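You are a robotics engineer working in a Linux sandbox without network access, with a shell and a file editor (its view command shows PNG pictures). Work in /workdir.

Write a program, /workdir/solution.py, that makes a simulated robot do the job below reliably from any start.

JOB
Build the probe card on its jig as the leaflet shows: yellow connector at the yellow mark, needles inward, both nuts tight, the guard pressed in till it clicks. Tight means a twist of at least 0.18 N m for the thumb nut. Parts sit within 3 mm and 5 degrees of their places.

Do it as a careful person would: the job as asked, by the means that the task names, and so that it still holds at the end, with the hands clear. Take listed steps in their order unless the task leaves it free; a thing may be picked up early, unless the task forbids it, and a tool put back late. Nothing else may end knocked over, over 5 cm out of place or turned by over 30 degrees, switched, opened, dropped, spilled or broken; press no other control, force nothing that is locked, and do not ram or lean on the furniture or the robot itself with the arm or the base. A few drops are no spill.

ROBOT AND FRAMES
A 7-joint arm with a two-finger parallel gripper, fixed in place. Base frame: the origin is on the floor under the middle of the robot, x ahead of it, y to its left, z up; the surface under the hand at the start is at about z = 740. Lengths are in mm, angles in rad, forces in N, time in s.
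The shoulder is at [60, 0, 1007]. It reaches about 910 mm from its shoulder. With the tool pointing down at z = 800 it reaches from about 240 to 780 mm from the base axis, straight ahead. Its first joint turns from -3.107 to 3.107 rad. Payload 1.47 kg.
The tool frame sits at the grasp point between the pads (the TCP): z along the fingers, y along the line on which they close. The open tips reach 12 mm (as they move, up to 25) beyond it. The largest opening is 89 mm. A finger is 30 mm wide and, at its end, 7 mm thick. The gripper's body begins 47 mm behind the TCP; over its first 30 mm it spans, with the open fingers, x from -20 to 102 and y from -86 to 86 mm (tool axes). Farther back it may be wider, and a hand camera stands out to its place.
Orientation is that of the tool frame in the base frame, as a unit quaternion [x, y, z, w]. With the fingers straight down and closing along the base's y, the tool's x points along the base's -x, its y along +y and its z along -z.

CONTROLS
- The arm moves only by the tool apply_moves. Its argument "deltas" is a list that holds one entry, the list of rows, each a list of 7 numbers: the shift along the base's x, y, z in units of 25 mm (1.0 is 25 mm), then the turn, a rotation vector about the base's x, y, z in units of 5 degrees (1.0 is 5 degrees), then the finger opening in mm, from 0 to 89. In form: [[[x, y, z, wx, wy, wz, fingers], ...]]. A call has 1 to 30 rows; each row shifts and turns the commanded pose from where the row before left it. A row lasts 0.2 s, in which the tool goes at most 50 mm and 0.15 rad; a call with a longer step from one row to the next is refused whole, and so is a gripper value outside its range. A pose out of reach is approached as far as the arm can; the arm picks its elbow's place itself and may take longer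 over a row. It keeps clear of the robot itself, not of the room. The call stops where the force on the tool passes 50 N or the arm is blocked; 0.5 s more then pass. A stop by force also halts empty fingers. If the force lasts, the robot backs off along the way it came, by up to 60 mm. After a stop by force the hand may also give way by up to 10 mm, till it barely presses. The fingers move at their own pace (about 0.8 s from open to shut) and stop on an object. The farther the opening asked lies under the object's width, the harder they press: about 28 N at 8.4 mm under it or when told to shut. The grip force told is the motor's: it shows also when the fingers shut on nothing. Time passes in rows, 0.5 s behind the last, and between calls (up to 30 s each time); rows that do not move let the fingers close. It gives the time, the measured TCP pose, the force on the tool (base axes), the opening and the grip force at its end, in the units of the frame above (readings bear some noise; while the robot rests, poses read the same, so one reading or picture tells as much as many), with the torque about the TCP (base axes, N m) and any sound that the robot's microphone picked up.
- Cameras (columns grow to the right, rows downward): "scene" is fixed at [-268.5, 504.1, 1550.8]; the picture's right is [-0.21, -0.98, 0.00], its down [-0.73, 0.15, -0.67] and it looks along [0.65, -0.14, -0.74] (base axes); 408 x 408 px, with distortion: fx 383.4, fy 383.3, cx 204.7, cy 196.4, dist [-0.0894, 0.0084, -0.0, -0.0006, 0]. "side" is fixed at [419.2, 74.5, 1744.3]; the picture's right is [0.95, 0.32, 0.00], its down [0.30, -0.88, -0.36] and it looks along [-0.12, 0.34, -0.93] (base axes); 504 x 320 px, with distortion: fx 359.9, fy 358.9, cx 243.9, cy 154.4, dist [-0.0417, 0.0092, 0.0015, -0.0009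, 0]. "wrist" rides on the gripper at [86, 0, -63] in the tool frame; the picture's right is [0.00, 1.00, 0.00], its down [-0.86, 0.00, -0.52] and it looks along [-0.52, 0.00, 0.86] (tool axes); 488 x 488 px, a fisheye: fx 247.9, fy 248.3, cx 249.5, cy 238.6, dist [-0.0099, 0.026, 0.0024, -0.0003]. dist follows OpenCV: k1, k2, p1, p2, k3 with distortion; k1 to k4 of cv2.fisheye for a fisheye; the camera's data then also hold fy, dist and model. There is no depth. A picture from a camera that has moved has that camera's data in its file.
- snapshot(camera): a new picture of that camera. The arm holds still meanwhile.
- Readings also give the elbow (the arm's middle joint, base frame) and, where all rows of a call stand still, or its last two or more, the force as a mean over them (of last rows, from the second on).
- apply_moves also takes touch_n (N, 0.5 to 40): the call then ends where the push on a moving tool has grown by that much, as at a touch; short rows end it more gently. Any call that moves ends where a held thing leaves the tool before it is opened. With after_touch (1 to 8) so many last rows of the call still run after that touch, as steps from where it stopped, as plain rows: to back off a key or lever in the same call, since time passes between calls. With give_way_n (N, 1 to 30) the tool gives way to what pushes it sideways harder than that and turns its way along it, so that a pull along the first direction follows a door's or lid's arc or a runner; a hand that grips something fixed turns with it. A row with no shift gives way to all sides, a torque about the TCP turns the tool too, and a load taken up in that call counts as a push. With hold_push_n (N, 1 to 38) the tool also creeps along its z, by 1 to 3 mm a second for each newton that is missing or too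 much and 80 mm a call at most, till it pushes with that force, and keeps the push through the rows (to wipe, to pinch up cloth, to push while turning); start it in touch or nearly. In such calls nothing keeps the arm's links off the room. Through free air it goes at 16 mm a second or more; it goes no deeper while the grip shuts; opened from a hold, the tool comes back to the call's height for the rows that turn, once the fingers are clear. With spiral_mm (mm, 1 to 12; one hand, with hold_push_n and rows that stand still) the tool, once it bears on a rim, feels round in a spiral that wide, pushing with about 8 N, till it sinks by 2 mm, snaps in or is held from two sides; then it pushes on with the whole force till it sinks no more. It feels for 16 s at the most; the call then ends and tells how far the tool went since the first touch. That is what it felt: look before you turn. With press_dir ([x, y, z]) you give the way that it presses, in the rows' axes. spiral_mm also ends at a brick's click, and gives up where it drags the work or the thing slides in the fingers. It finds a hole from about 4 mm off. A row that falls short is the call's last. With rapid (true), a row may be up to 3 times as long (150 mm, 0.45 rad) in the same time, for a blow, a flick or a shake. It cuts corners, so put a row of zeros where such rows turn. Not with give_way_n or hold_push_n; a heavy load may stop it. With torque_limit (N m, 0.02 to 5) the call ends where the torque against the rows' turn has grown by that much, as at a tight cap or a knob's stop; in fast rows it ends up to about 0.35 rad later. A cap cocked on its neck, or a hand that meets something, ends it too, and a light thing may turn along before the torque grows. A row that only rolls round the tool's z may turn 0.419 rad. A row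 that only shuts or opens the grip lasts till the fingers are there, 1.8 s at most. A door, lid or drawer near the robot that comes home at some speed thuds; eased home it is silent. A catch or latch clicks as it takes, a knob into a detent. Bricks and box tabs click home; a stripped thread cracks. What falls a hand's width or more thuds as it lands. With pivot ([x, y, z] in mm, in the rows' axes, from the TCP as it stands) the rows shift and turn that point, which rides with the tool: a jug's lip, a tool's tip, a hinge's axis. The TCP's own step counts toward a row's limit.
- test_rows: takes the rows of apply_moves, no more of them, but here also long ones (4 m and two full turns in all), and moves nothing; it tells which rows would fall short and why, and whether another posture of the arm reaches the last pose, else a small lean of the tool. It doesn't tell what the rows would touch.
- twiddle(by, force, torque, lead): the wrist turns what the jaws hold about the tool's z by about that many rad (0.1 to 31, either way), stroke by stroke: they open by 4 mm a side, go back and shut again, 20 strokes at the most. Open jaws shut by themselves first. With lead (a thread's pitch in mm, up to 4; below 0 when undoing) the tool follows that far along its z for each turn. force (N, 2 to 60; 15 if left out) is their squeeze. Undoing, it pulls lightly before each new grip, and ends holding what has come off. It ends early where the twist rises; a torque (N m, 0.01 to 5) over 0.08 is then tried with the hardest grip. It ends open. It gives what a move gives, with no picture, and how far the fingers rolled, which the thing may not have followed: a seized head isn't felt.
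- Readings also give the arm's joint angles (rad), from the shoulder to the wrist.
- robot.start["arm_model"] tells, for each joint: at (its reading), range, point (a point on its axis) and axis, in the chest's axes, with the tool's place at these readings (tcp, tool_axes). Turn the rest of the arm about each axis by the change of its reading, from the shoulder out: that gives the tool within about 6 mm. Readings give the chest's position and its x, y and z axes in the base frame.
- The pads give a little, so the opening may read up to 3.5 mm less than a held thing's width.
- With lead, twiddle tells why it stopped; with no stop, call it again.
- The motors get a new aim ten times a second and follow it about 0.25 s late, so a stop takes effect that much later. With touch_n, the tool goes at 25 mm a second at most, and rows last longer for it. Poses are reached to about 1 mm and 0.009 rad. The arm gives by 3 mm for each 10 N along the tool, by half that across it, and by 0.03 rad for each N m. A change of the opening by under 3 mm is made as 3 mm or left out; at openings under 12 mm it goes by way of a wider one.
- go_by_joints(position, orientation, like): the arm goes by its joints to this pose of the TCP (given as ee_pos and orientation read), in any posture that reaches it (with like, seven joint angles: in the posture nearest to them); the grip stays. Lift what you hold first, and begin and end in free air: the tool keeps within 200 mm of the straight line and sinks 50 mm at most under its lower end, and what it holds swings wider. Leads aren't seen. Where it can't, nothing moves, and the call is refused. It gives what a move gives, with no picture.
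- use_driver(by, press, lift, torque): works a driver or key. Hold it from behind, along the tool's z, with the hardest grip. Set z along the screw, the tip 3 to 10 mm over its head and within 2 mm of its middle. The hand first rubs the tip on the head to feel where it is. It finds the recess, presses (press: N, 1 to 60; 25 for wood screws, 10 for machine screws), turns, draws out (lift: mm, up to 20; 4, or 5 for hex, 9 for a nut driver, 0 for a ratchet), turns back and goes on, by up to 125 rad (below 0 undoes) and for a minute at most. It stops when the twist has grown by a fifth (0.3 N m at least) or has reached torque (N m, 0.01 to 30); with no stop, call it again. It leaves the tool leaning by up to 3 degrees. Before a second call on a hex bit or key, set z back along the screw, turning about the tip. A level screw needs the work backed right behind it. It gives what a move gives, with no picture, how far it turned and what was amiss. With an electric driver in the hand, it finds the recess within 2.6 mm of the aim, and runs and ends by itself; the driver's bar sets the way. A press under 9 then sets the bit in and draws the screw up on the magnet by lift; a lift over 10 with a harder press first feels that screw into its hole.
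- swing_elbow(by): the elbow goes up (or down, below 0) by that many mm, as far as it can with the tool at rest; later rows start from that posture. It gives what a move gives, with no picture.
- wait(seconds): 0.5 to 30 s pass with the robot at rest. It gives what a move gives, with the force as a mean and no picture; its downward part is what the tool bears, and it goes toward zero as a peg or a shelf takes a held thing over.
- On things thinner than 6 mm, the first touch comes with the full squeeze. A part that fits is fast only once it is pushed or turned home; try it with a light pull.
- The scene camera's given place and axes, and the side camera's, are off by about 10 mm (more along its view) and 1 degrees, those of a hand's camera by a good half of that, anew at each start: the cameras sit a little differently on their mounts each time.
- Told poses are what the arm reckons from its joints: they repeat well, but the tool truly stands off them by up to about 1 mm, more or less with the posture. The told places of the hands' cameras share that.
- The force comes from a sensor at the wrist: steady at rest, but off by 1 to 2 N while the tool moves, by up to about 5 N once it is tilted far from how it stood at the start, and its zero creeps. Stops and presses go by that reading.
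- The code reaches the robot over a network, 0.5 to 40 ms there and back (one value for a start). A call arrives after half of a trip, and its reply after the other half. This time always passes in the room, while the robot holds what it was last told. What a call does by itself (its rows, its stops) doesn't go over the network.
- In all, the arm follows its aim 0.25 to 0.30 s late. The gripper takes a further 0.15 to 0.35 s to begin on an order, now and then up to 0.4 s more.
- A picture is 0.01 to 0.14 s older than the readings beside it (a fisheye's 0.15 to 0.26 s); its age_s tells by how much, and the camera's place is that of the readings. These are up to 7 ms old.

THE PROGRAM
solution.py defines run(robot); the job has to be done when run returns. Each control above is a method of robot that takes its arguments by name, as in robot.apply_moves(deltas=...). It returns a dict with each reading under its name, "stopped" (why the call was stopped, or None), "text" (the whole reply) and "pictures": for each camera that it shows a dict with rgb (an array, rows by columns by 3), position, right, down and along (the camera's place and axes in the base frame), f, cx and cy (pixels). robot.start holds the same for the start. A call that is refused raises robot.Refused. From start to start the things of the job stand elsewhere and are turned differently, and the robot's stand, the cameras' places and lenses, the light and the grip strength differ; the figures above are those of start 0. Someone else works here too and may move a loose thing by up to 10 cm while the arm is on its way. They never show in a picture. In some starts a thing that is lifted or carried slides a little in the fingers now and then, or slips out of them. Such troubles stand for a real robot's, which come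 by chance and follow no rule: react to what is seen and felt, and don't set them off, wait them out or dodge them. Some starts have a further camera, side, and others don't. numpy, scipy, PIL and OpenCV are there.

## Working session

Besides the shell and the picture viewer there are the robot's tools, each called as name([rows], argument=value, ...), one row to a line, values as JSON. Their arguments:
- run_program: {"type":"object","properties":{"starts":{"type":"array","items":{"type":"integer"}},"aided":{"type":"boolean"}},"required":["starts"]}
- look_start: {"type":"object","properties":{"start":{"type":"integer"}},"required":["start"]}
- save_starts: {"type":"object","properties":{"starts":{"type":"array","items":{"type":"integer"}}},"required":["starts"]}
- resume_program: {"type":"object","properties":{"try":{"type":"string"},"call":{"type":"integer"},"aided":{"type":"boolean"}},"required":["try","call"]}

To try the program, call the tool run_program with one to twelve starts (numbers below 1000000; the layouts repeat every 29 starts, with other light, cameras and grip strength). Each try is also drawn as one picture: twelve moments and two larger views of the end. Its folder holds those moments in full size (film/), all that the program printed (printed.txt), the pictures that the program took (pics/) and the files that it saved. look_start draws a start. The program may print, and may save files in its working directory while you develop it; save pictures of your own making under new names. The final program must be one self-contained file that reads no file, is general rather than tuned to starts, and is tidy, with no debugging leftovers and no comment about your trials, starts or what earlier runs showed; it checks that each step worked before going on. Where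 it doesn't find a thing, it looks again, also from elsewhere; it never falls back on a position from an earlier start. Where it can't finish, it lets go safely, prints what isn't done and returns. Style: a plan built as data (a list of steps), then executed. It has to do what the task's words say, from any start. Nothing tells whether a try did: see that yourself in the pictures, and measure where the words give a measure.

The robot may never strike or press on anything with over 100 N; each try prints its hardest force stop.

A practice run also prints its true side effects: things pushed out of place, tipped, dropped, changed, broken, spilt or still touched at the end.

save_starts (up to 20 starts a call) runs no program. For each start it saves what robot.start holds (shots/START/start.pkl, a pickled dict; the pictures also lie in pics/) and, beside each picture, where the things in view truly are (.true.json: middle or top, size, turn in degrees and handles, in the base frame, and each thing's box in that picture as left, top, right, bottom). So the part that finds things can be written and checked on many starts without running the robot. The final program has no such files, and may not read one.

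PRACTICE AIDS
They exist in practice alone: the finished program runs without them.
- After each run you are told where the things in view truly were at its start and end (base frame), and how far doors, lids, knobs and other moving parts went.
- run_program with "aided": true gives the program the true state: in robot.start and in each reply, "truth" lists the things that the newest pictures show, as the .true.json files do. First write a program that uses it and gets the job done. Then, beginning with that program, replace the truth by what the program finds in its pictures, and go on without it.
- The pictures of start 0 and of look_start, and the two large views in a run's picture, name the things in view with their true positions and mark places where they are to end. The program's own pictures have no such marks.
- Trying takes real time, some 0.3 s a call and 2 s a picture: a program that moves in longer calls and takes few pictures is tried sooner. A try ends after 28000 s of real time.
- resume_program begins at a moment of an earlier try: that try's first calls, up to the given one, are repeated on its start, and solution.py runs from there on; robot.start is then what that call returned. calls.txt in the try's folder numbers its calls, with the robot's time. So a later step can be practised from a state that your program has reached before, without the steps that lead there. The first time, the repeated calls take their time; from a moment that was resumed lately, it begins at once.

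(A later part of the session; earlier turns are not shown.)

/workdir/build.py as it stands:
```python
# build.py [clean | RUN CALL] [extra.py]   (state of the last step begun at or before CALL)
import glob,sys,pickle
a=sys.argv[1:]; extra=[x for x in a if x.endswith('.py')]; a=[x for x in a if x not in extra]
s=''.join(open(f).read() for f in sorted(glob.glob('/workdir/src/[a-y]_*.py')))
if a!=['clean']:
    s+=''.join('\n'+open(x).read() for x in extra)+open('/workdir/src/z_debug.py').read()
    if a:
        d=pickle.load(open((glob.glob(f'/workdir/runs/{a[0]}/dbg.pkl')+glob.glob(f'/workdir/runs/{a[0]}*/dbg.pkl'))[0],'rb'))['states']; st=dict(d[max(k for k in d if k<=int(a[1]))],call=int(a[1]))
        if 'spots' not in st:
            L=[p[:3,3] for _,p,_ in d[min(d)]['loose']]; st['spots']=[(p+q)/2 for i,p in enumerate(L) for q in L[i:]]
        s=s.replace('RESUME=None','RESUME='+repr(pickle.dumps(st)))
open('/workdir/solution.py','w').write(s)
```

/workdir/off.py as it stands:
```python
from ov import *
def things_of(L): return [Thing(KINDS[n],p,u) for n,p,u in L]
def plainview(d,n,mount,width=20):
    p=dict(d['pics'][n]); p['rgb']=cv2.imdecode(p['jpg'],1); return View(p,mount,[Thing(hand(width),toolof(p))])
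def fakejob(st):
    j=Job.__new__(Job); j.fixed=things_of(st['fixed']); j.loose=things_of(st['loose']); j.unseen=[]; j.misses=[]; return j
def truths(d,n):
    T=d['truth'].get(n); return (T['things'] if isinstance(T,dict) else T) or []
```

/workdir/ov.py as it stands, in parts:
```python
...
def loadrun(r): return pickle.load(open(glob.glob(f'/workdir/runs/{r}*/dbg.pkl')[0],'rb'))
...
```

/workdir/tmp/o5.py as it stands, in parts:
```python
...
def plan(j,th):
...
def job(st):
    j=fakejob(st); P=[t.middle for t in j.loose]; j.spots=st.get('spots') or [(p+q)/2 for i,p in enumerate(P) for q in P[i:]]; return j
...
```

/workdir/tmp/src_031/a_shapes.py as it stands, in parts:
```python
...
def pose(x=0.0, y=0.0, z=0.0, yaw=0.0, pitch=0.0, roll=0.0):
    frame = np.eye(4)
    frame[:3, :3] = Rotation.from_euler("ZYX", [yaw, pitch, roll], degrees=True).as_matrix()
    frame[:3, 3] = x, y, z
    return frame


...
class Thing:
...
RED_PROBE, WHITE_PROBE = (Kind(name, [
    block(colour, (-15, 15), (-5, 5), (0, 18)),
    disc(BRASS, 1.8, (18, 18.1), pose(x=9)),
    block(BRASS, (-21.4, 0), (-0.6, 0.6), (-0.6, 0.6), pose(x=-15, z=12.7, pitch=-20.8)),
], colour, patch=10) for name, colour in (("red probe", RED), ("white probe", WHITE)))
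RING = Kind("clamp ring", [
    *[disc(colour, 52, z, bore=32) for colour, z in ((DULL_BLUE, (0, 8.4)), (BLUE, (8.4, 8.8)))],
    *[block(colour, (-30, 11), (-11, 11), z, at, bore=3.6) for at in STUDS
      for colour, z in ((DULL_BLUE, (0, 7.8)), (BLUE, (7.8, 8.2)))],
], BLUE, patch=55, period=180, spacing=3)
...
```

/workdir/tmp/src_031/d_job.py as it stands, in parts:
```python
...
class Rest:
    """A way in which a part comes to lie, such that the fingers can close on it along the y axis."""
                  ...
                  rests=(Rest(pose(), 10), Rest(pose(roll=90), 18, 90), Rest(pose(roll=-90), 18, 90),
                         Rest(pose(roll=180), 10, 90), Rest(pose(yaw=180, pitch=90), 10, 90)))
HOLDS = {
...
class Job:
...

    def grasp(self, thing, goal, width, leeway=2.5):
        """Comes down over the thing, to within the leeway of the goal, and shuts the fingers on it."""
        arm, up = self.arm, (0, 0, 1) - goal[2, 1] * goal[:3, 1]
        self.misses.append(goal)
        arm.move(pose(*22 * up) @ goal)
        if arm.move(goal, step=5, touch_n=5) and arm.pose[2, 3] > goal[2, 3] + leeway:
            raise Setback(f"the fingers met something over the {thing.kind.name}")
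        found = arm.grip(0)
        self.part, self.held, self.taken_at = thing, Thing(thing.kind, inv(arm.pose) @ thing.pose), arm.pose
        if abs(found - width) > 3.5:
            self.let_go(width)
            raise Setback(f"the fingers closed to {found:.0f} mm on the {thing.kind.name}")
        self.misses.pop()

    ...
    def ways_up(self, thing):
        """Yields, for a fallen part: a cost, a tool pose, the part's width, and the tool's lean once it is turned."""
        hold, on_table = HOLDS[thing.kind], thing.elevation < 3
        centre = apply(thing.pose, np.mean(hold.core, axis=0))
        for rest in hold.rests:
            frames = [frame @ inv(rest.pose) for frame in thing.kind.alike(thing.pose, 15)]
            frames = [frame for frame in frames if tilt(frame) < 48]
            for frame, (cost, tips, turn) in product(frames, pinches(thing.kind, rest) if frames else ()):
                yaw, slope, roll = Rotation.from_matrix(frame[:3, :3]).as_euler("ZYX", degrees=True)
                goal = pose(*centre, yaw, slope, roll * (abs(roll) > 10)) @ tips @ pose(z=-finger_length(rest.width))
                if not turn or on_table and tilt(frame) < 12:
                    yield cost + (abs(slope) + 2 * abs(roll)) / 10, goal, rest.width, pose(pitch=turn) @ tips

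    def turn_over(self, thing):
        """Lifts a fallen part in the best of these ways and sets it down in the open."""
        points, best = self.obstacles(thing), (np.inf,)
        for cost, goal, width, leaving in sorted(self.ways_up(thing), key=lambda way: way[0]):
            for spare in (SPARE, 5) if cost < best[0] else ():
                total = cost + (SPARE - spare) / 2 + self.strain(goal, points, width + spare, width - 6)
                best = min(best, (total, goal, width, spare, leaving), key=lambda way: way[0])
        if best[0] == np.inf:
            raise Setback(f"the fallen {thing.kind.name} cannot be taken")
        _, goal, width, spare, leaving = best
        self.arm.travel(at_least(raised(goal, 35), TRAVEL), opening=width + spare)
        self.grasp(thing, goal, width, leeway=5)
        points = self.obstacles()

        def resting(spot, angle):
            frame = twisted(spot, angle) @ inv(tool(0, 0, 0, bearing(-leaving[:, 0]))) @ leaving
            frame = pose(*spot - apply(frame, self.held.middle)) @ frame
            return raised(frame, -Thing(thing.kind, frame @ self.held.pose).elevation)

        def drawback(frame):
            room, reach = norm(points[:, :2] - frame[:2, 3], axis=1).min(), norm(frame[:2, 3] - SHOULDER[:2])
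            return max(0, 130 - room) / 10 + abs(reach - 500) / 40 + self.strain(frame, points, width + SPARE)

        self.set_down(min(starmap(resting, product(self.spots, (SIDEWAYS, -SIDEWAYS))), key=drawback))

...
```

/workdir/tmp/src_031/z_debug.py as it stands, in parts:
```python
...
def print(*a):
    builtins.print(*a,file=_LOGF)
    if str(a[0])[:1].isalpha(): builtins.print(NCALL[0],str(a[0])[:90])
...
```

```bash
cd /workdir && cat src/b_vision.py; cat src/z_debug.py; cp -r src tmp/src_031
```

```text
# ---------------------------------------------------------------- seeing

# How far a fit may be expected to shift, raise, tilt and turn a thing.
IN_PLACE = (0.7, 0.3, 0.15, 0.3)
ROUGHLY = (1.5, 0.2, 0.1, 1)
ON_TABLE = (20, 0.2, 0.1, 10)
NEAR_TABLE = (20, 10, 2, 10)
ANY_WAY = (20, 10, 15, 15)
CONFIRMED = 0.6     # the support from which a thing counts as seen


def cast(origin, rays, things):
    """How far along each ray the models are met, and the colour that they show there."""
    nearest, colours = np.full(len(rays), np.inf), np.tile(MAT, (len(rays), 1))
    for thing in things:
        off_line = norm(np.cross(rays, thing.pose[:3, 3] - origin), axis=1) / norm(rays, axis=1)
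        close = np.flatnonzero(off_line < thing.kind.radius + abs(thing.kind.height))
        for solid in thing.kind.solids if close.size else ():
            to_solid = inv(thing.pose @ solid.frame)
            depth = solid.depth(apply(to_solid, origin), rays[close] @ to_solid[:3, :3].T)
            nearer = depth < nearest[close]
            nearest[close[nearer]], colours[close[nearer]] = depth[nearer], solid.colour
    return nearest, colours


def hidden(place, origin, things):
    """Whether the line of sight from `origin` through `place` meets one of the things."""
    return cast(origin, (place - origin)[None], things)[0][0] < np.inf


def surface(place, things, extent=0):
    """Points on what lies topmost within `extent` of the place, be it the table or one of the things."""
    origin, across = np.r_[place[:2], TABLE + 1e5], range(-extent, extent + 1, 2)
    rays = np.array([(x, y, -1e5) for x in across for y in across])
    return origin + rays * np.minimum(1, cast(origin, rays, things)[0])[:, None]


def likeness(colours, kind):
    """How much each colour is like the kind's, from 0 to 1."""
    weights = (1, 1, 1) if kind.colour is WHITE else (0, 1, 1)
    wanted, seen = (kind.colour - MAT) * weights, (colours - MAT) * weights
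    share = seen @ wanted / (wanted @ wanted)
    return np.clip(share - 1.5 * norm(seen - share[..., None] * wanted, axis=-1) / norm(wanted), 0, 1)


def sample(image, pixels):
    """The image's colours at an array (rows, columns, 2) of pixel positions."""
    return cv2.remap(image, pixels.astype(np.float32), None, cv2.INTER_CUBIC)


class View:
    """One picture of the hand camera."""

    def __init__(self, picture, mount, cover=()):
        self.picture, self.cover = picture, list(cover)
        self.told = np.eye(4)
        self.told[:3] = np.column_stack([picture[key] for key in ("right", "down", "along", "position")])
        self.pose = self.told @ mount
        self.image = tone(*np.moveaxis(picture["rgb"].astype(np.float32), 2, 0))
        self.centre = np.array([picture["cx"], picture["cy"]])

    def project(self, points, camera=None):
        local = apply(inv(self.pose if camera is None else camera), points)
        off_axis = np.hypot(local[..., 0], local[..., 1]) + 1e-9
        angle = np.arctan2(off_axis, local[..., 2])
        bent = angle * np.polyval([*self.picture["dist"][::-1], 1], angle ** 2)
        focal = self.picture["f"], self.picture["fy"]
        return local[..., :2] * (bent / off_axis)[..., None] * focal + self.centre

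    def shows(self, pixels):
        inside = np.all((pixels > 3) & (pixels < np.array(self.image.shape[1::-1]) - 4), axis=-1)
        return inside & (norm(pixels - self.centre, axis=-1) < 1.05 * self.picture["f"])

    def outline(self, thing, others, every=1):
        """The thing's visible colour edges: model points, pixels, normals and steps of colour."""
        edges = thing.kind.edges[::every]
        origin = self.pose[:3, 3]
        here, onward = np.moveaxis(apply(thing.pose, edges), 1, 0)
        rays = here - origin
        across = np.cross(rays, onward - here)
        across *= 0.1 / (norm(across, axis=1, keepdims=True) + 1e-9)
        _, sides = cast(origin, np.r_[rays + across, rays - across], [thing, *others, *self.cover])
        steps = sides[:len(rays)] - sides[len(rays):]
        pixels = self.project(here)
        normals = (self.project(onward) - pixels) @ [[0, 1], [-1, 0]]
        normals *= np.sign(np.sum(normals * (self.project(here + across) - pixels), axis=1))[:, None]
        normals /= norm(normals, axis=1, keepdims=True) + 1e-12
        keep = (norm(steps, axis=1) > 18) & self.shows(pixels)
        return edges[keep, 0], pixels[keep], normals[keep], steps[keep]

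    def measure(self, thing, others, reach):
        """Looks for each edge within `reach` pixels of where the model puts it."""
        points, pixels, normals, steps = self.outline(thing, others)
        if not len(points):
            return points, pixels, normals, steps, np.zeros(0, bool)
        offsets = np.arange(-reach - 2, reach + 2.1, 0.25)
        lines = pixels[:, None] + normals[:, None] * offsets[:, None]
        along = (normals @ [[0, 1], [-1, 0]])[:, None]
        colours = np.mean([sample(self.image, lines + k * along) for k in (-1, 0, 1)], axis=0)
        profile = np.einsum("nsc,nc->ns", colours, steps / np.sum(steps ** 2, axis=1, keepdims=True))
        slope = 4 * gaussian_filter1d(profile, 2.5, axis=1, order=1)[:, 7:-7]
        best = 1 + (slope * (1 - 0.5 * (offsets[7:-7] / reach) ** 2))[:, 1:-1].argmax(axis=1)
        for _ in range(3):
            around = np.take_along_axis(slope, best[:, None] + [-1, 0, 1], axis=1)
            best = np.clip(best + around.argmax(axis=1) - 1, 1, slope.shape[1] - 2)
        before, peak, after = np.take_along_axis(slope, best[:, None] + [-1, 0, 1], axis=1).T
        found = (peak > 0.06) & (peak >= before) & (peak >= after)
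        offset = offsets[best + 7] + (before - after) / np.minimum(before - 2 * peak + after, -1e-6) / 8
        return points, pixels + normals * offset[:, None], normals, steps, found

    @cached_property
    def from_above(self):
        """The picture laid onto the table in 2.5 mm cells: the cells' places and colours."""
        x, y = np.meshgrid(*(self.pose[axis, 3] + np.arange(-500, 500, 2.5) for axis in (0, 1)))
        places = np.dstack([x, y, np.full_like(x, TABLE)])
        pixels = self.project(places)
        return places, np.where(self.shows(pixels)[..., None], sample(self.image, pixels), MAT)

    def patches(self, kind, count):
        """The likeliest places of the kind's patch of colour."""
        places, colours = self.from_above
        size = kind.patch / 2.5
        alike = cv2.GaussianBlur(likeness(colours, kind), (0, 0), 0.6 * size)
        around = [np.roll(alike, np.round(2.5 * size * np.array([np.cos(a), np.sin(a)])).astype(int), (0, 1))
                  for a in np.arange(12) * np.pi / 6]
        heat = alike - np.sort(around, axis=0)[-3]
        peaks = (heat == maximum_filter(heat, int(2 * size))) & (heat > 0.02)
        places = places[peaks][np.argsort(-heat[peaks])[:count]]
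        height = min(0.7 * kind.height, 15)
        return places + (self.pose[:3, 3] - places) * height / (self.pose[2, 3] - TABLE)


def solve(misfit, change, slack, tolerance):
    """Robust least squares over `change`, each entry of which is held near 0 by its slack."""
    stiffness = np.asarray(slack, float) ** -2
    for _ in range(5):
        error = misfit(change)
        slopes = np.array([misfit(change + step) - error for step in np.eye(len(change)) * 1e-3]) * 1e3
        weighted = slopes / (1 + (error / tolerance) ** 2)
        change = change - np.linalg.solve(weighted @ slopes.T + np.diag(stiffness),
                                          weighted @ error + stiffness * change)
    return change


def fit(views, thing, others, slack, reaches=(4, 2.5, 1.5)):
    """The thing, moved to where its edges match those in the pictures."""
    fitted = Thing(thing.kind, thing.pose)
    change = np.zeros(7)    # the last entry is how far bright areas bleed over their edges
    for reach in reaches:
        measured = [view.measure(fitted, others, reach) for view in views]
        _, pixels, normals, steps, found = map(np.concatenate, zip(*measured))
        if found.sum() < 8:
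            return Thing(thing.kind, thing.pose)

        def misfit(trial):
            frame = moved(thing.pose, trial)
            gaps = np.concatenate([view.project(apply(frame, edges[0])) for view, edges in zip(views, measured)])
            return (np.sum((gaps - pixels) * normals, axis=1) - trial[6] * np.sign(steps[:, 0]))[found]

        change = solve(misfit, change, (*np.repeat(slack, (2, 1, 2, 1)), 0.3), reach / 3)
        fitted.pose = moved(thing.pose, change)
    weights = np.minimum(1, norm(steps, axis=1) / 60)
    fitted.support = weights[found] @ (np.abs(misfit(change)) < 0.9) / (weights.sum() + 3)
    return fitted


def backed(views, thing, others, count):
    """The thing with the mean support that it has in the best `count` of the views."""
    supports = sorted(fit([view], thing, others, ROUGHLY, (2.5, 1.5)).support for view in views)
    return Thing(thing.kind, thing.pose, np.mean(supports[-count:]))


def search(view, kind, base, others, slack=ON_TABLE, turns=None):
    """The best match of the kind near the pose `base`, turned about the vertical in any way."""
    step = max(kind.patch / 12, kind.radius / 30, 2.0)
    shifts = np.array([(x, y, 0) for x in range(-5, 6) for y in range(-5, 6)]) * step
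    blur = max(1.0, 0.7 * step * view.picture["f"] / norm(base[:3, 3] - view.pose[:3, 3]))
    image = cv2.GaussianBlur(view.image, (0, 0), blur)
    if turns is None:
        period = kind.period if abs(base[2, 2]) > 0.995 else 360
        turns = np.arange(0, period or 1, np.clip(np.degrees(2.5 * step / kind.radius), 4, 12))
    axis = apply(base, kind.middle)
    scores, trials = [], []
    for turn in turns:
        thing = Thing(kind, pose(*axis, turn) @ pose(*-axis) @ base)
        points, _, normals, steps = view.outline(thing, (), 1 + len(kind.edges) // 500)
        if len(points) < 8:
            continue
        pixels = view.project(apply(thing.pose, points) + shifts[:, None])
        rise = sample(image, pixels + 1.5 * blur * normals) - sample(image, pixels - 1.5 * blur * normals)
        match = np.tanh(3 * np.sum(rise * steps, axis=2) / np.sum(steps ** 2, axis=1)).mean(axis=1)
        scores.append(match.max())
        trials.append(Thing(kind, pose(*shifts[match.argmax()]) @ thing.pose))
    scores = np.array(scores)
    peaks = np.flatnonzero((scores >= np.roll(scores, 1)) & (scores >= np.roll(scores, -1)) & (scores > 0.15))
    fits = [fit([view], trials[i], others, slack, (2 + 2 * blur, 2 + blur, 2.5, 1.5))
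            for i in peaks[np.argsort(-scores[peaks])[:3]]]
    return max(fits, key=lambda thing: thing.support, default=Thing(kind, base))


def strays(views, kind, others, near, extent):
    """The places round `near`, likeliest first, where the views show more of the kind's colour than the models."""
    cell = max(extent / 100, kind.patch / 12, 2.0)
    across = np.arange(-extent, extent, cell)
    places = np.stack(np.meshgrid(near[0] + across, near[1] + across, TABLE + np.arange(2, 60, 4)), axis=-1)
    rows, votes = places.reshape(len(across), -1, 3), []
    for view in views:
        origin, pixels = view.pose[:3, 3], view.project(rows)
        alike = likeness(sample(view.image, pixels), kind) * view.shows(pixels)
        lit = alike > 0.1
        alike[lit] -= 2 * np.nan_to_num(likeness(cast(origin, rows[lit] - origin, others)[1], kind), nan=1)
        votes.append(np.clip(alike * lit, 0, 0.7).reshape(places.shape[:-1]))
    votes = np.sum(votes, axis=0) - np.max(votes, axis=0)
    size = np.array([kind.patch / cell, kind.patch / cell, 1])
    heat = gaussian_filter(votes, 0.6 * size) - 2 * gaussian_filter(votes, 2.5 * size)
    heat /= 1 + (norm(places[..., :2] - near[:2], axis=-1) / 150) ** 2
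    peaks = (heat == maximum_filter(heat, (*2 * size[:2].astype(int), 30))) & (heat > 0.02)
    found = []
    for place in places[peaks][np.argsort(-heat[peaks])[:3]]:
        for _ in range(3):
            close = votes * (norm(places - place, axis=-1) < 1.8 * kind.patch)
            place = places[close >= 0.6 * close.max()].mean(axis=0)
        found.append(place)
    return found




# ======== development hooks
import pickle, time, functools
np.set_printoptions(precision=2, suppress=True, linewidth=200)
import builtins
_LOGF=open('log.txt','w',buffering=1)
def print(*a):
    builtins.print(*a,file=_LOGF)
    if str(a[0])[:1].isalpha(): builtins.print(NCALL[0],str(a[0])[:90])
def show(T): return np.r_[T[:3,3],Rotation.from_matrix(T[:3,:3]).as_euler('ZYX',degrees=True)]
KINDS={k.name:k for k in (JIG,LEAFLET,*HOLDS)}
LOG=[]; QUIET=[0]; NPIC=[0]; NCALL=[0]
class Spy:
    def __init__(s,r): s.r=r; s.start=r.start; s.Refused=getattr(r,'Refused',Exception); s.truth=r.start.get('truth')
    def __getattr__(s,n):
        def call(**kw):
            out=getattr(s.r,n)(**kw); NCALL[0]+=1
            if n=='snapshot': s.truth=TRUTH[NCALL[0]]=out.get('truth'); NPIC[0]+=1; return out
            o={k:v for k,v in kw.items() if k not in('deltas','position','orientation','like')}
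            extra={k:v for k,v in out.items() if k not in('stopped','text','time','ee_pos','orientation','force','ft_torque','width','finger_force','joint angles','elbow','chest position','chest axes','truth','pictures','mean force',"joints allow a turn about the tool's z of") and not k.startswith('stopped in')}
            print(f"  #{NCALL[0]} {n[:5]}{len(kw['deltas'][0]) if 'deltas' in kw else ''} {o or ''} p{out['ee_pos']} w{out['width']} F{out['force']} q3,7 {out['joint angles'][2]},{out['joint angles'][6]},e{out['elbow'][2]:.0f}",(out['stopped'] or '')[:90],extra or '')
            return out
        return call
TRUTH={}
def versus(t):
    T=TRUTH.get(NCALL[0])
    if not T: return ''
    T=T['things'] if isinstance(T,dict) else T
    key={'board':'board','jig':'jig','clamp ring':'ring','thumb nut':'nut','guard':'guard'}.get(t.kind.name,'probe')
    mid=apply(t.pose,{'board':(0,7,10.5),'clamp ring':(0,0,4.4),'thumb nut':(0,0,7.5),'guard':(0,0,13),'jig':(0,7,26)}.get(t.kind.name,(-11.5,0,9)))
    c=[x for x in T if key in x['name']]
    if not c: return 'no truth'
    x=min(c,key=lambda x:norm(np.array(x['centre'])-mid))
    return f"TRUE {(np.array(x['centre'])-mid)@t.pose[:3,:3]} "+str({k:v for k,v in x.items() if k not in('centre','box','name','size')})[:100]
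def _wrap(name):
    f=globals()[name]
    def g(view,a,*r,**k):
        QUIET[0]+=1
        try: out=f(view,a,*r,**k)
        finally: QUIET[0]-=1
        if not QUIET[0]:
            if name=='fit': view=view[0]
            before=a.pose if name=='fit' else r[0]
            print(f'    {name} pic{view.n} {out.kind.name} sup {out.support:.2f} at {show(out.pose)} d {show(inv(before)@out.pose)}',versus(out))
            others=r[0] if name=='fit' else r[1]
            LOG.append(dict(n=view.n,how=name,kind=out.kind.name,before=before,after=out.pose,support=out.support,cam=view.pose,tool=view.cover[0].pose,width=view.width,others=[(o.kind.name,o.pose) for o in others]))
        return out
    globals()[name]=g
_wrap('fit'); _wrap('search')
_backed=backed
def backed(*a):
    QUIET[0]+=1
    try: o=_backed(*a)
    finally: QUIET[0]-=1
    if not QUIET[0] and a[3]==3: print(f'  examine-backed {o.kind.name} {o.support:.2f}')
    return o
_strays=strays
def strays(views,kind,others,near,extent):
    t=time.time(); o=_strays(views,kind,others,near,extent); print(f'  strays {kind.name} near {near} {time.time()-t:.1f}s',*o)
    LOG.append(dict(n=-1,how='strays',views=[(v.n,v.pose,v.cover[0].pose,v.width) for v in views],kind=kind.name,near=near,extent=extent,others=[(o.kind.name,o.pose) for o in others])); return o
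_init=View.__init__
PICS={}
def _vinit(s,picture,mount,cover=()):
    _init(s,picture,mount,cover); s.n=NCALL[0]; s.width=2*cover[0].kind.solids[0].bounds[1,0] if cover else 0; PICS[s.n]={k:v for k,v in picture.items() if k!='rgb'}; PICS[s.n]['jpg']=cv2.imencode('.png',picture['rgb'])[1]
View.__init__=_vinit
def _quiet(name,after):
    f=getattr(Job,name)
    def g(s,*a,**k):
        QUIET[0]+=1; t=time.time()
        try: out=f(s,*a,**k)
        finally: QUIET[0]-=1
        print(f'  {name} {time.time()-t:.1f}s',after(s,out)); return out
    setattr(Job,name,g)
_quiet('examine',lambda s,o:(o.kind.name,round(o.support,2),show(o.pose),'tilt',round(tilt(o.pose)),'elev',round(o.elevation,1),versus(o)))
_quiet('find_jig',lambda s,o:show(s.fixed[0].pose))
_quiet('find_leaflet',lambda s,o:(s.fixed[-1].kind.name,round(s.fixed[-1].support,2),show(inv(s.fixed[0].pose)@s.fixed[-1].pose)))
_quiet('take_stock',lambda s,o:''.join(f'\n      {t.kind.name} {t.support:.2f} {show(t.pose)[:4]}' for t in s.loose))
_grasp=Job.grasp
def _g(s,thing,goal,width,**k):
    print('  grasp',thing.kind.name,show(inv(thing.pose)@goal),'twist',round(twist(goal)),'tilt',round(180-tilt(goal)),'strain',round(s.strain(goal,s.obstacles(thing),s.arm.opening),1)); return _grasp(s,thing,goal,width,**k)
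Job.grasp=_g
_cal=Job.calibrate
def _c(s):
    print('  rough jig',show(s.fixed[0].pose)); QUIET[0]-=1
    try: o=_cal(s)
    finally: QUIET[0]+=1
    print('  mount',show(s.arm.mount),'jig',show(s.fixed[0].pose)); return o
Job.calibrate=_c
STATES={}
_do=Job.do
def _d(s,step):
    print(f'== {step.title} after call {NCALL[0]} t={s.arm.reply["time"]}')
    STATES[NCALL[0]]=dict(step=PLAN.index(step),mount=s.arm.mount,aim=s.arm.aim,opening=s.arm.opening,fixed=[(t.kind.name,t.pose,t.support) for t in s.fixed],loose=[(t.kind.name,t.pose,t.support) for t in s.loose],unseen=[(t.kind.name,t.pose,t.support) for t in s.unseen],spots=s.spots)
    return _do(s,step)
Job.do=_d
_run=run
RESUME=None
def run(robot):
    t=time.time()
    if RESUME:
        st=pickle.loads(RESUME); NCALL[0]=st['call']
        def prep(s):
            s.arm.mount=st['mount']; s.arm.aim=st['aim'] if apart(st['aim'],s.arm.pose)<3 else s.arm.pose; s.arm.opening=st['opening']; s.spots=st['spots']; s.unseen=[Thing(KINDS[n],p,u) for n,p,u in st.get('unseen',[])]
            s.fixed=[Thing(KINDS[n],p,u) for n,p,u in st['fixed']]; s.loose=[Thing(KINDS[n],p,u) for n,p,u in st['loose']]
            s.done=dict(zip(PLAN,[t for t in s.fixed if t.kind not in(JIG,LEAFLET)]))
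        Job.prepare=prep
    try: _run(Spy(robot))
    except SystemExit: print('exit')
    finally:
        pickle.dump(dict(log=LOG,pics=PICS,states=STATES,truth=TRUTH),open('dbg.pkl','wb')); print(f'END calls {NCALL[0]} pics {NPIC[0]} real {time.time()-t:.0f}s')
```

```bash
cd /workdir && ls runs | tail -12; cat g.sh; bash g.sh $(ls -d runs/031* | head -1) 170 330 2>/dev/null | cut -c1-220 | head -70; cat tmp/o5.py
```

```text
028_start4
028_start5
029_start10
029_start6
029_start7
030_start100
030_start101
030_start102
030_start103
030_start104
030_start105
031_start103
# g.sh RUNDIR from to : summary lines
awk -v a=$2 -v b=$3 '{ if (match($0,/^ +#[0-9]+/)) {n=substr($1,2)+0} if (n>=a && n<=b && ($0 ~ /^==|^[a-zA-Z]|examine|grasp/ || ($0 ~ /strays/ && S))) print n, $0 }' S=$4 runs/$1/log.txt | sed -E "s/np.float64//g; s/array//; s/'foot_top_z'/z/; s/'//g; s/ +/ /g; s/\.([0-9])[0-9]/.\1/g" | cut -c1-190
from off import *
L=pickle.load(open('tmp/layouts.pkl','rb'))
class Stop(Exception): pass
def plan(j,th):
    out={}
    class A:
        def travel(s,*a,**k): out['open']=k['opening']
    j.arm=A(); j.misses=[]
    def grasp(thing,goal,width,leeway):
        j.held=Thing(thing.kind,inv(goal)@thing.pose); out['g']=goal; out['w']=width
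    def sd(f):
        part=f@j.held.pose; g=out['g']
        print(f"   take pitch {np.degrees(np.arcsin(-g[2,0])):.0f} roll {np.degrees(np.arcsin(g[2,1])):.0f} tw {twist(g):.0f} open {out['open']} strain {j.strain(g,j.obstacles(th),out['open'],out['w']-6):.1f} core in tips {apply(inv(g@pose(z=finger_length(out['w'])))@th.pose,np.mean(HOLDS[th.kind].core,0)).round(1)} | leave pitch {np.degrees(np.arcsin(-f[2,0])):.0f} tw {twist(f):.0f} at {f[:3,3].round()} part z {part[:3,2].round(2)} x_z {part[2,0]:.2f} {time.time()-t:.1f}s")
    j.grasp=grasp; j.set_down=sd; t=time.time()
    if j.lies_ready(th): print('   ready')
    else: j.turn_over(th)
def job(st):
    j=fakejob(st); P=[t.middle for t in j.loose]; j.spots=st.get('spots') or [(p+q)/2 for i,p in enumerate(P) for q in P[i:]]; return j
if __name__=='__main__':
  for run,call,kind,p in (('026_start1',260,RED_PROBE,[507.52,381.98,767.38,-149.12,0.72,-89.19]),('026_start2',159,WHITE_PROBE,[506.31,281.52,745.08,146.96,0.38,88.3]),('026_start3',116,WHITE_PROBE,[504.96,368.43,761.78,111.28,0.31,70.34]),('026_start4',148,WHITE_PROBE,[549.51,351.65,764.62,-32.93,12.18,-81.04]),('026_start5',329,WHITE_PROBE,[309.1,308.08,745.1,-81.76,0.4,-89.71]),('026_start5',581,NUT,[440.5,426.3,780.5,0,171,0]),('026_start2',116,WHITE_PROBE,[503.62,438.86,761.45,110.78,-8.74,-8.42])):
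    d=loadrun(run); j=job(d['states'][max(k for k in d['states'] if k<=call)]); print(run,call); plan(j,Thing(kind,pose(*p)))
  j=job(L[0]); j.loose=j.loose[:2]
  for kind in (RED_PROBE,NUT,GUARD):
    for r in HOLDS[kind].rests[1:]:
      for yaw in (0,130):
        th=Thing(kind,pose(300,330,760,yaw)@r.pose); th.pose=raised(th.pose,-th.elevation); print(kind.name,show(r.pose)[3:],yaw,end=''); plan(j,th)
```

```bash
cd /workdir && bash g.sh 031_start103 170 420 | head -70; cat off.py
```

```text
188 examine 19.5s (clamp ring, (0.8), ([540.1, 373.2, 753.0, 111.2, -8.1, -0.8]), tilt, 8, elev, (0.0), "TRUE [-0.5 0.5 -0.2] {yaw: 111.0, tilt: 8, z: [739.0, 776.0]}")
190 grasp clamp ring [-28.8 -28.8 26.5 -45. 0. 180. ] twist -32 tilt 8 strain 0.0
203 examine-backed red probe 0.9
203 examine-backed red probe 0.7
203 examine-backed red probe 0.8
203 examine-backed red probe 0.1
210 examine 18.7s (red probe, (0.8), ([ 496.8, 454.1, 760.3, -113.0, 0.1, 48.5]), tilt, 49, elev, (16.6), "TRUE [ 0.7 -0.8 0.4] {yaw: -112.0, tilt: 49, z: [756.0, 776.0]}")
212 grasp red probe [ 16. 27. 9. -180. -0. -90.] twist -22 tilt 41 strain 45.9
216 clamp ring onto the studs: the fingers closed to 0 mm on the red probe
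234 examine 17.9s (red probe, (0.7), ([ 496.6, 455.4, 760.7 , -111.2, 1.4, 51.4]), tilt, 51, elev, (16.5), "TRUE [ 0.9 -0.2 0.9] {yaw: -111.0, tilt: 52, z: [756.0, 777.0]}")
236 grasp red probe [ 12.7 24.5 9. 165. 0. -90. ] twist -19 tilt 42 strain 64.3
240 red probe 4: the fingers closed to 0 mm on the red probe
258 examine 17.5s (red probe, (0.8), ([ 496.8, 455.1, 760.1, -113.0, -1.1, 50.5]), tilt, 51, elev, (16.1), "TRUE [ 0.8 -0.2 0.7] {yaw: -112.0, tilt: 51, z: [756.0, 776.0]}")
260 grasp red probe [ 18. 23. 9. -180. -0. -90.] twist -22 tilt 39 strain 66.5
264 red probe 4: the fingers closed to 0 mm on the red probe
282 examine 19.4s (red probe, (0.8), ([ 489.4 , 458.0, 760.8, -112.3, 0.0, -54.3]), tilt, 54, elev, (16.8), "TRUE [ 1.0 0.0 -0.2] {yaw: -113.0, tilt: 56, z: [757.0, 775.0]}")
285 grasp red probe [ 18. -27. 9. 0. 0. -90.] twist 159 tilt 36 strain 31.7
298 examine 19.3s (red probe, (0.8), ([215.1 , 560.9, 746.4, 159.9, -0.3, -94.4]), tilt, 94, elev, (0.0), "TRUE [0.5 0.6 0.8] {yaw: 160.0, tilt: 90, z: [740.0, 750.0]}")
300 grasp red probe [-12.2 -26.2 6.9 155.0 -1.8 85.9] twist 93 tilt 25 strain 3.0
311 examine 20.3s (red probe, (0.7), ([239.4 , 518.2, 755.0, -65.8, 88.9, 37.5]), tilt, 89, elev, (0.0), "TRUE [ 0.6 -0.0 0.7] {yaw: -104.0, tilt: 90, z: [740.0, 793.0]}")
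313 grasp red probe [-13. 0.1 9. -0.6 90. 0. ] twist -6 tilt 1 strain 0.1
324 examine 20.1s (red probe, (0.7), ([187.2, 571.1, 755.0, -85.9, 89.7, 100.2]), tilt, 90, elev, (0.0), "TRUE [0.5 0.3 1.2] {yaw: 174.0, tilt: 90, z: [740.0, 793.0]}")
326 grasp red probe [-21.9 0.1 25.8 -0.2 -65. 180. ] twist -94 tilt 25 strain 0.0
338 examine 16.7s (red probe, (0.7), ([214.3, 552.4 , 740.0, -10.9, -0.1, -0.3]), tilt, 0, elev, (0.0), "TRUE [-0.9 -0.8 -0.0] {yaw: -11.0, tilt: 0, z: [740.0, 758.0]}")
345 examine-backed red probe 0.8
345 examine-backed red probe 0.8
345 examine-backed red probe 0.8
345 examine-backed white probe 0.7
345 examine-backed white probe 0.8
345 examine-backed white probe 0.8
345 examine-backed white probe 0.1
352 examine 21.8s (white probe, (0.8), ([521.9, 453.3, 760.9, -67.2, -0.5, -59.2]), tilt, 59, elev, (16.5), "TRUE [-0.2 0.0 -0.7] {yaw: -68.0, tilt: 60, z: [757.0, 774.0]}")
354 grasp white probe [ -0. -27. 9. 180. -0. 90.] twist -68 tilt 31 strain 2.5
366 examine 18.2s (white probe, (0.8), ([288.9, 435.4, 745. , -32.0, 0.0, -84.1]), tilt, 84, elev, (0.0), "TRUE [-0.7 0.8 -0.7] {yaw: -33.0, tilt: 90, z: [740.0, 750.0]}")
368 grasp white probe [-12.2 -26.1 11.6 155.1 2.4 95.3] twist -84 tilt 25 strain 3.1
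378 examine 14.5s (white probe, (0.7), ([315.1, 399.7, 745.0, 4.6, -0.4 , -81.3]), tilt, 81, elev, (0.0), "TRUE [-1.0 1.1 -0.8 ] {yaw: 4.0, tilt: 90, z: [740.0, 750.0]}")
380 grasp white probe [-12.2 -25.9 12.9 155.2 3.6 97.8] twist -125 tilt 25 strain 0.7
392 examine 18.9s (white probe, (0.8), ([309.7, 422.8, 755.0, -92.4, 89.2, 22.1 ]), tilt, 89, elev, (0.0), "TRUE [ 0.6 -0.6 1.1] {yaw: -115.0, tilt: 90, z: [740.0, 793.0]}")
394 grasp white probe [-13. 0.0 9. -0.3 90. 0. ] twist -6 tilt 1 strain 0.1
406 examine 18.8s (white probe, (0.8), ([287.9, 449.4, 755.0, -46.0, 89.4, -12.7]), tilt, 89, elev, (0.0), "TRUE [ 0.5 -0.6 -0.0] {yaw: -33.0, tilt: 90, z: [740.0, 793.0]}")
408 grasp white probe [-21.9 -0.0 25.8 0.1 -65. 180. ] twist 93 tilt 24 strain 2.8
419 examine 16.5s (white probe, (0.7), ([303.3, 414.9 , 740.0, -25.9, 0.0, -0.3]), tilt, 0, elev, (0.0), "TRUE [-0.0 0.0 -0.0] {yaw: -26.0, tilt: 0, z: [740.0, 758.0]}")
419 == red probe 4 after call 420 t=1020.4
from ov import *
def things_of(L): return [Thing(KINDS[n],p,u) for n,p,u in L]
def plainview(d,n,mount,width=20):
    p=dict(d['pics'][n]); p['rgb']=cv2.imdecode(p['jpg'],1); return View(p,mount,[Thing(hand(width),toolof(p))])
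def fakejob(st):
    j=Job.__new__(Job); j.fixed=things_of(st['fixed']); j.loose=things_of(st['loose']); j.unseen=[]; j.misses=[]; return j
def truths(d,n):
    T=d['truth'].get(n); return (T['things'] if isinstance(T,dict) else T) or []
```

```bash
cd /workdir && export PYTHONPATH=.:tmp:$PYTHONPATH && cat ov.py | head -20 && cat > tmp/o6.py <<'E'
from o5 import *
d=loadrun('031_start103'); 
d0=loadrun('030_start103')
st=d['states'][min(d['states'])]
print([n for n,_,_ in st['fixed']])
for kind,p in ((RED_PROBE,[496.8,454.1,760.3,-113.0,0.1,48.5]),(RED_PROBE,[489.4,458.0,760.8,-112.3,0.0,-54.3]),(WHITE_PROBE,[521.9,453.3,760.9,-67.2,-0.5,-59.2])):
    j=job(st); th=Thing(kind,pose(*p))
    j.fixed=[t for t in j.fixed if not (t.kind is kind and norm(t.middle-th.middle)<15)]
    j.loose=[t for t in j.loose if t.kind is not RING]
    print(kind.name,p); plan(j,th)
E
python3 build.py && python3 tmp/o6.py 2>&1 | tail; sed -i 's/tilt(frame) < 48\]/tilt(frame) < 62]/' src/d_job.py && python3 build.py && python3 tmp/o6.py 2>&1 | tail
```

```text
# ov.py RUN scale box(or -) pic...   overlays of logged fits
from dev import *
KINDS={k.name:k for k in (JIG,LEAFLET,*HOLDS)}
def loadrun(r): return pickle.load(open(glob.glob(f'/workdir/runs/{r}*/dbg.pkl')[0],'rb'))
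def viewof(d,n,e=None):
    p=dict(d['pics'][n]); p['rgb']=cv2.imdecode(p['jpg'],1); es=[x for x in d['log'] if x['n']==n]
    if es: v=View(p,np.eye(4),[Thing(hand(es[0]['width']),es[0]['tool'])]); v.pose=es[0]['cam']
    else: v=View(p,list(d['states'].values())[0]['mount'],[Thing(hand(20),toolof(p))])
    return v,es
if __name__=='__main__':
    d=loadrun(sys.argv[1]); sc=int(sys.argv[2]); box=None if sys.argv[3]=='-' else list(map(int,sys.argv[3].split(','))); ims=[]
    for n in sys.argv[4:]:
        raw=n.endswith('r'); n=int(n.rstrip('r')); v,es=viewof(d,n); last={e['kind']:e for e in es}
        things=[Thing(KINDS[k],e['after']) for k,e in last.items()]; oth=[Thing(KINDS[k],p) for k,p in (es[-1]['others'] if es else []) if not any(k==t.kind.name and apart(p,t.pose)<8 for t in things)]
        cover=v.cover; v2=v
        im=cv2.resize(v.picture['rgb'],None,fx=sc,fy=sc,interpolation=cv2.INTER_CUBIC)
        for t in ([] if raw else things):
            pts,_,_,_,found=v.measure(t,[o for o in things+oth if o is not t],1.5)
            for u,f in zip(v.project(apply(t.pose,pts)),found): cv2.circle(im,tuple(np.int32(((u+.5)*sc-.5)*16)),12 if sc<3 else 20,(0,255,255) if f else (255,0,255),-1,cv2.LINE_AA,4)
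        if box: im=im[box[1]*sc:box[3]*sc,box[0]*sc:box[2]*sc]
['jig', 'leaflet', 'board', 'red probe', 'red probe', 'red probe', 'red probe', 'white probe', 'white probe', 'white probe', 'white probe']
red probe [496.8, 454.1, 760.3, -113.0, 0.1, 48.5]
   take pitch -0 roll -41 tw -22 open 23 strain 55.6 core in tips [16. -0.  2.] | leave pitch 0 tw -87 at [573. 199. 772.] part z [-0.95 -0.31 -0.  ] x_z -0.00 2.9s
red probe [489.4, 458.0, 760.8, -112.3, 0.0, -54.3]
   take pitch 0 roll -36 tw 159 open 23 strain 33.4 core in tips [-18.  -0.   2.] | leave pitch 0 tw 83 at [576. 198. 772.] part z [0.88 0.47 0.  ] x_z 0.00 5.4s
white probe [521.9, 453.3, 760.9, -67.2, -0.5, -59.2]
   take pitch 1 roll 31 tw -69 open 23 strain 28.3 core in tips [14.  0.  2.] | leave pitch 0 tw -86 at [572. 200. 772.] part z [0.95 0.31 0.  ] x_z 0.00 5.3s
['jig', 'leaflet', 'board', 'red probe', 'red probe', 'red probe', 'red probe', 'white probe', 'white probe', 'white probe', 'white probe']
red probe [496.8, 454.1, 760.3, -113.0, 0.1, 48.5]
   take pitch -0 roll -41 tw -22 open 23 strain 55.6 core in tips [16. -0.  2.] | leave pitch 0 tw -87 at [573. 199. 772.] part z [-0.95 -0.31 -0.  ] x_z -0.00 3.3s
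red probe [489.4, 458.0, 760.8, -112.3, 0.0, -54.3]
   take pitch 0 roll -36 tw 159 open 23 strain 33.4 core in tips [-18.  -0.   2.] | leave pitch 0 tw 83 at [576. 198. 772.] part z [0.88 0.47 0.  ] x_z 0.00 5.7s
white probe [521.9, 453.3, 760.9, -67.2, -0.5, -59.2]
   take pitch 1 roll 31 tw -69 open 23 strain 28.3 core in tips [14.  0.  2.] | leave pitch 0 tw -86 at [572. 200. 772.] part z [0.95 0.31 0.  ] x_z 0.00 5.6s
```

```bash
cd /workdir && export PYTHONPATH=.:tmp:$PYTHONPATH && sed -i 's/tilt(frame) < 62\]/tilt(frame) < 48]/' src/d_job.py && cat ed.py && python3 - <<'E'
import re
p='src/d_job.py'; s=open(p).read()
def sub(a,b):
    global s
    assert s.count(a)==1,(a,s.count(a)); s=s.replace(a,b)
sub("""                         Rest(pose(roll=180), 10, 90), Rest(pose(yaw=180, pitch=90), 10, 90)))""",
"""                         Rest(pose(roll=180), 10, 90), Rest(pose(yaw=180, pitch=90), 10, 90),
                         Rest(pose(roll=52), 17), Rest(pose(roll=-52), 17)))""")
sub('''    def grasp(self, thing, goal, width, leeway=2.5):
        """Comes down over the thing, to within the leeway of the goal, and shuts the fingers on it."""''',
'''    def grasp(self, thing, goal, width, leeway=1.0):
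        """Comes down over the thing and shuts the fingers on it; the leeway widens the checks on depth and width."""''')
sub("goal[2, 3] + leeway:","goal[2, 3] + 2.5 * leeway:")
sub("abs(found - width) > 3.5:","abs(found - width) > 3.5 * leeway:")
sub("leeway=5)","leeway=2.2)")
open(p,'w').write(s)
E
python3 build.py && python3 tmp/o6.py 2>&1 | tail -6; python3 tmp/o5.py 2>&1 | cut -c1-200
```

```text
def sub(f,old,new):
    f='/workdir/src/'+f; s=open(f).read(); assert s.count(old)==1,(s.count(old),old); open(f,'w').write(s.replace(old,new))
def between(f,a,b,new):
    f='/workdir/src/'+f; s=open(f).read(); assert s.count(a)==1,(s.count(a),a); i=s.index(a); j=s.index(b,i+1) if b else len(s); open(f,'w').write(s[:i]+new+s[j:])
red probe [496.8, 454.1, 760.3, -113.0, 0.1, 48.5]
   take pitch -0 roll -0 tw -21 open 28.0 strain 1.9 core in tips [ 6. -0. -2.] | leave pitch 0 tw 86 at [565. 219. 773.] part z [0.66 0.35 0.66] x_z 0.00 4.8s
red probe [489.4, 458.0, 760.8, -112.3, 0.0, -54.3]
   take pitch 0 roll 0 tw -22 open 28.0 strain 2.3 core in tips [ 6.  0. -2.] | leave pitch 0 tw -86 at [569. 208. 772.] part z [0.77 0.25 0.58] x_z 0.00 5.3s
white probe [521.9, 453.3, 760.9, -67.2, -0.5, -59.2]
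   take pitch 1 roll 0 tw -69 open 28.0 strain 2.4 core in tips [ 4. -0. -2.] | leave pitch 0 tw -85 at [569. 210. 772.] part z [0.82 0.26 0.51] x_z 0.00 5.2s
<sys>:0: UserWarning: Gimbal lock detected. Setting third angle to zero since it is not possible to uniquely determine all angles.
026_start1 260
   take pitch -1 roll -0 tw 9 open 29.0 strain 0.8 core in tips [10.  0. -2.] | leave pitch 0 tw -86 at [281. 457. 768.] part z [0.5  0.87 0.01] x_z 0.00 1.3s
026_start2 159
   take pitch 25 roll 0 tw 65 open 23 strain 3.3 core in tips [ 0. -0.  4.] | leave pitch -65 tw 88 at [176. 482. 767.] part z [0.17 0.99 0.  ] x_z -1.00 0.8s
026_start3 116
   take pitch 0 roll 20 tw -73 open 29.0 strain 2.2 core in tips [16. -0. -0.] | leave pitch 0 tw -87 at [201. 488. 770.] part z [0.33 0.94 0.  ] x_z -0.00 10.9s
026_start4 148
   take pitch -0 roll 0 tw -112 open 29.0 strain 38.9 core in tips [ 8.  0. -2.] | leave pitch 12 tw 85 at [218. 453. 771.] part z [-0.25 -0.96  0.16] x_z 0.00 5.5s
026_start5 329
   take pitch -0 roll 0 tw -50 open 29.0 strain 0.1 core in tips [16.  0. -2.] | leave pitch 0 tw 87 at [ 90. 471. 768.] part z [-0.01 -1.    0.01] x_z -0.00 1.5s
026_start5 581
   take pitch 8 roll 0 tw -12 open 30.5 strain 27.2 core in tips [12. -0.  2.] | leave pitch 12 tw -86 at [528. 175. 775.] part z [ 0.13  0.04 -0.99] x_z -0.12 52.9s
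026_start2 116
   take pitch 21 roll -0 tw 113 open 21.0 strain 1.4 core in tips [0. 0. 4.] | leave pitch 12 tw 84 at [208. 476. 778.] part z [-0.03 -0.14  0.99] x_z 0.00 7.5s
red probe [ 0.  0. 90.] 0   take pitch 25 roll 0 tw -125 open 29.0 strain 1.2 core in tips [-0.  0.  4.] | leave pitch -65 tw -88 at [519. 158. 767.] part z [-0.96 -0.29  0.  ] x_z -1.00 0.6s
red probe [ 0.  0. 90.] 130   take pitch 25 roll 0 tw 102 open 29.0 strain 1.5 core in tips [ 0. -0.  4.] | leave pitch -65 tw -88 at [519. 158. 767.] part z [-0.96 -0.29  0.  ] x_z -1.00 0.6s
red probe [  0.   0. -90.] 0   take pitch 25 roll 0 tw -124 open 29.0 strain 1.2 core in tips [-0.  0.  4.] | leave pitch -65 tw -88 at [518. 157. 767.] part z [0.96 0.29 0.  ] x_z -1.00 0.6s
red probe [  0.   0. -90.] 130   take pitch 25 roll 0 tw 103 open 29.0 strain 1.5 core in tips [-0. -0.  4.] | leave pitch -65 tw -88 at [518. 157. 767.] part z [ 0.96  0.29 -0.  ] x_z -1.00 0.6s
red probe [  0.   0. 180.] 0   take pitch 25 roll 0 tw -125 open 21.0 strain 0.2 core in tips [ 0. -0.  2.] | leave pitch -65 tw -88 at [518. 159. 766.] part z [-0.29  0.96 -0.  ] x_z -1.00 0.4s
red probe [  0.   0. 180.] 130   take pitch 25 roll 0 tw 102 open 21.0 strain 0.0 core in tips [ 0. -0.  2.] | leave pitch -65 tw -88 at [518. 159. 766.] part z [-0.29  0.96 -0.  ] x_z -1.00 0.4s
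red probe [180.  90.   0.] 0   take pitch 25 roll 0 tw -123 open 21.0 strain 0.2 core in tips [-6.  0.  2.] | leave pitch -65 tw -88 at [517. 162. 766.] part z [0. 0. 1.] x_z 0.00 0.5s
red probe [180.  90.   0.] 130   take pitch 25 roll 0 tw 100 open 21.0 strain 0.0 core in tips [-6. -0.  2.] | leave pitch -65 tw -88 at [517. 162. 766.] part z [0. 0. 1.] x_z -0.00 0.4s
red probe [ 0.  0. 52.] 0   take pitch 0 roll 0 tw 53 open 28.0 strain 0.0 core in tips [ 0.  0. -6.] | leave pitch 0 tw -85 at [465. 168. 768.] part z [0.75 0.24 0.62] x_z 0.00 0.6s
red probe [ 0.  0. 52.] 130   take pitch 0 roll 0 tw -76 open 28.0 strain 0.0 core in tips [ 0. -0. -6.] | leave pitch 0 tw -85 at [465. 168. 768.] part z [0.75 0.24 0.62] x_z 0.00 0.6s
red probe [  0.   0. -52.] 0   take pitch 0 roll 0 tw 55 open 28.0 strain 0.0 core in tips [-0. -0. -6.] | leave pitch 0 tw 85 at [465. 168. 768.] part z [0.7  0.36 0.62] x_z -0.00 0.6s
red probe [  0.   0. -52.] 130   take pitch 0 roll 0 tw -76 open 28.0 strain 0.0 core in tips [-0. -0. -6.] | leave pitch 0 tw 85 at [465. 168. 768.] part z [0.7  0.36 0.62] x_z -0.00 0.6s
thumb nut [180.   0. 180.] 0   take pitch -65 roll -0 tw 71 open 36.5 strain 2.5 core in tips [-12.  -0.  -0.] | leave pitch 25 tw 82 at [474. 151. 770.] part z [-0.46  0.89 -0.  ] x_z 0.97 0.9s
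thumb nut [180.   0. 180.] 130   take pitch -65 roll 0 tw 76 open 36.5 strain 3.1 core in tips [-12.  -0.  -0.] | leave pitch 25 tw 82 at [474. 151. 770.] part z [-0.46  0.89 -0.  ] x_z -0.87 0.9s
thumb nut [  0. -43.   0.] 0   take pitch 0 roll 0 tw -124 open 36.5 strain 0.2 core in tips [-8.  0. -4.] | leave pitch -43 tw -86 at [468. 160. 771.] part z [0. 0. 1.] x_z -0.00 2.6s
thumb nut [  0. -43.   0.] 130   take pitch 0 roll 0 tw 102 open 36.5 strain 0.0 core in tips [-8. -0. -4.] | leave pitch -43 tw -86 at [468. 160. 771.] part z [0. 0. 1.] x_z -0.00 2.5s
thumb nut [  0. -90.   0.] 0   take pitch 25 roll 0 tw -123 open 36.5 strain 1.3 core in tips [-6.  0. -2.] | leave pitch -65 tw -87 at [516. 165. 765.] part z [-0.  0.  1.] x_z -0.00 0.9s
thumb nut [  0. -90.   0.] 130   take pitch 25 roll 0 tw 100 open 36.5 strain 1.6 core in tips [-6. -0. -2.] | leave pitch -65 tw -87 at [516. 165. 765.] part z [0. 0. 1.] x_z 0.00 0.9s
guard [180. -27. 180.] 0   take pitch 25 roll 0 tw -125 open 85.0 strain 0.2 core in tips [ 0.  0. -4.] | leave pitch -65 tw -87 at [469. 156. 780.] part z [-0.27  0.85  0.45] x_z 0.89 3.8s
guard [180. -27. 180.] 130   take pitch 25 roll 0 tw 102 open 85.0 strain 0.0 core in tips [ 0. -0. -4.] | leave pitch -65 tw -87 at [469. 156. 780.] part z [-0.27  0.85  0.45] x_z 0.89 3.8s
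guard [180.   0. 180.] 0   take pitch 25 roll 0 tw -95 open 85.0 strain 0.0 core in tips [-0.  0. -4.] | leave pitch -65 tw -87 at [469. 156. 784.] part z [-0.3   0.95 -0.  ] x_z 0.87 5.3s
guard [180.   0. 180.] 130   take pitch 25 roll 0 tw 88 open 85.0 strain 0.0 core in tips [-0. -0. -4.] | leave pitch -65 tw -87 at [469. 156. 784.] part z [-0.3   0.95 -0.  ] x_z 0.97 5.2s
```

```bash
cd /workdir && python3 build.py 030_start103 170 && grep -c RESUME solution.py
```

```text
3
```

resume_program(try="030_start103", call=170, aided=true)

```text
start 103: the program ran to its end; ended at 1181 s after 205 calls; force stops 0; side effects: none; picture: runs/032_start103/film.png
truly, at the start (base frame, mm): probe board middle [379.0, 704.0, 751.0], turned 141.0 degrees; red probe middle [284.0, 437.0, 749.0], turned 34.0 degrees; white probe middle [539.0, 280.0, 749.0], turned 139.0 degrees; red probe middle [292.0, 589.0, 749.0], turned 53.0 degrees; white probe middle [511.0, 212.0, 749.0], turned 90.0 degrees; red probe middle [237.0, 537.0, 749.0], turned -37.0 degrees; white probe middle [711.0, 280.0, 749.0], turned -177.0 degrees; red probe middle [173.0, 583.0, 749.0], turned -70.0 degrees; white probe middle [635.0, 203.0, 749.0], turned 178.0 degrees; clamp ring middle [658.0, 371.0, 744.0], turned 38.0 degrees; thumb nut middle [347.0, 526.0, 747.0], turned -7.0 degrees; thumb nut middle [426.0, 256.0, 747.0], turned 40.0 degrees; needle guard middle [416.0, 370.0, 753.0], turned -49.0 degrees
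truly, at the end (base frame, mm): probe board middle [515.0, 500.0, 765.0], turned -45.0 degrees; red probe middle [522.0, 524.0, 766.0], turned 68.0 degrees; white probe middle [539.0, 507.0, 766.0], turned 23.0 degrees; red probe middle [481.0, 508.0, 766.0], turned 158.0 degrees; white probe middle [522.0, 466.0, 766.0], turned -68.0 degrees; red probe middle [539.0, 483.0, 766.0], turned -22.0 degrees; white probe middle [481.0, 483.0, 766.0], turned -157.0 degrees; red probe middle [498.0, 466.0, 766.0], turned -112.0 degrees; white probe middle [497.0, 525.0, 766.0], turned 112.0 degrees; clamp ring middle [509.0, 494.0, 780.0], turned -45.0 degrees; thumb nut middle [566.0, 439.0, 790.0], turned -55.0 degrees; thumb nut middle [452.0, 552.0, 790.0], turned 26.0 degrees; needle guard middle [509.0, 494.0, 790.0], turned -36.0 degrees; probe card leaflet middle [777.0, 633.0, 873.0], turned -52.0 degrees; paste pot middle [226.0, 764.0, 758.0], turned -45.0 degrees
172 clamp ring onto the studs: the clamp ring is not where it was seen
solution.py:1170: UserWarning: Gimbal lock detected. Setting third angle to zero since it is not possible to uniquely determine all angles.
  self.grasp(thing, goal, width, leeway=2.2)
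375 END calls 375 pics 53 real 1070s
```

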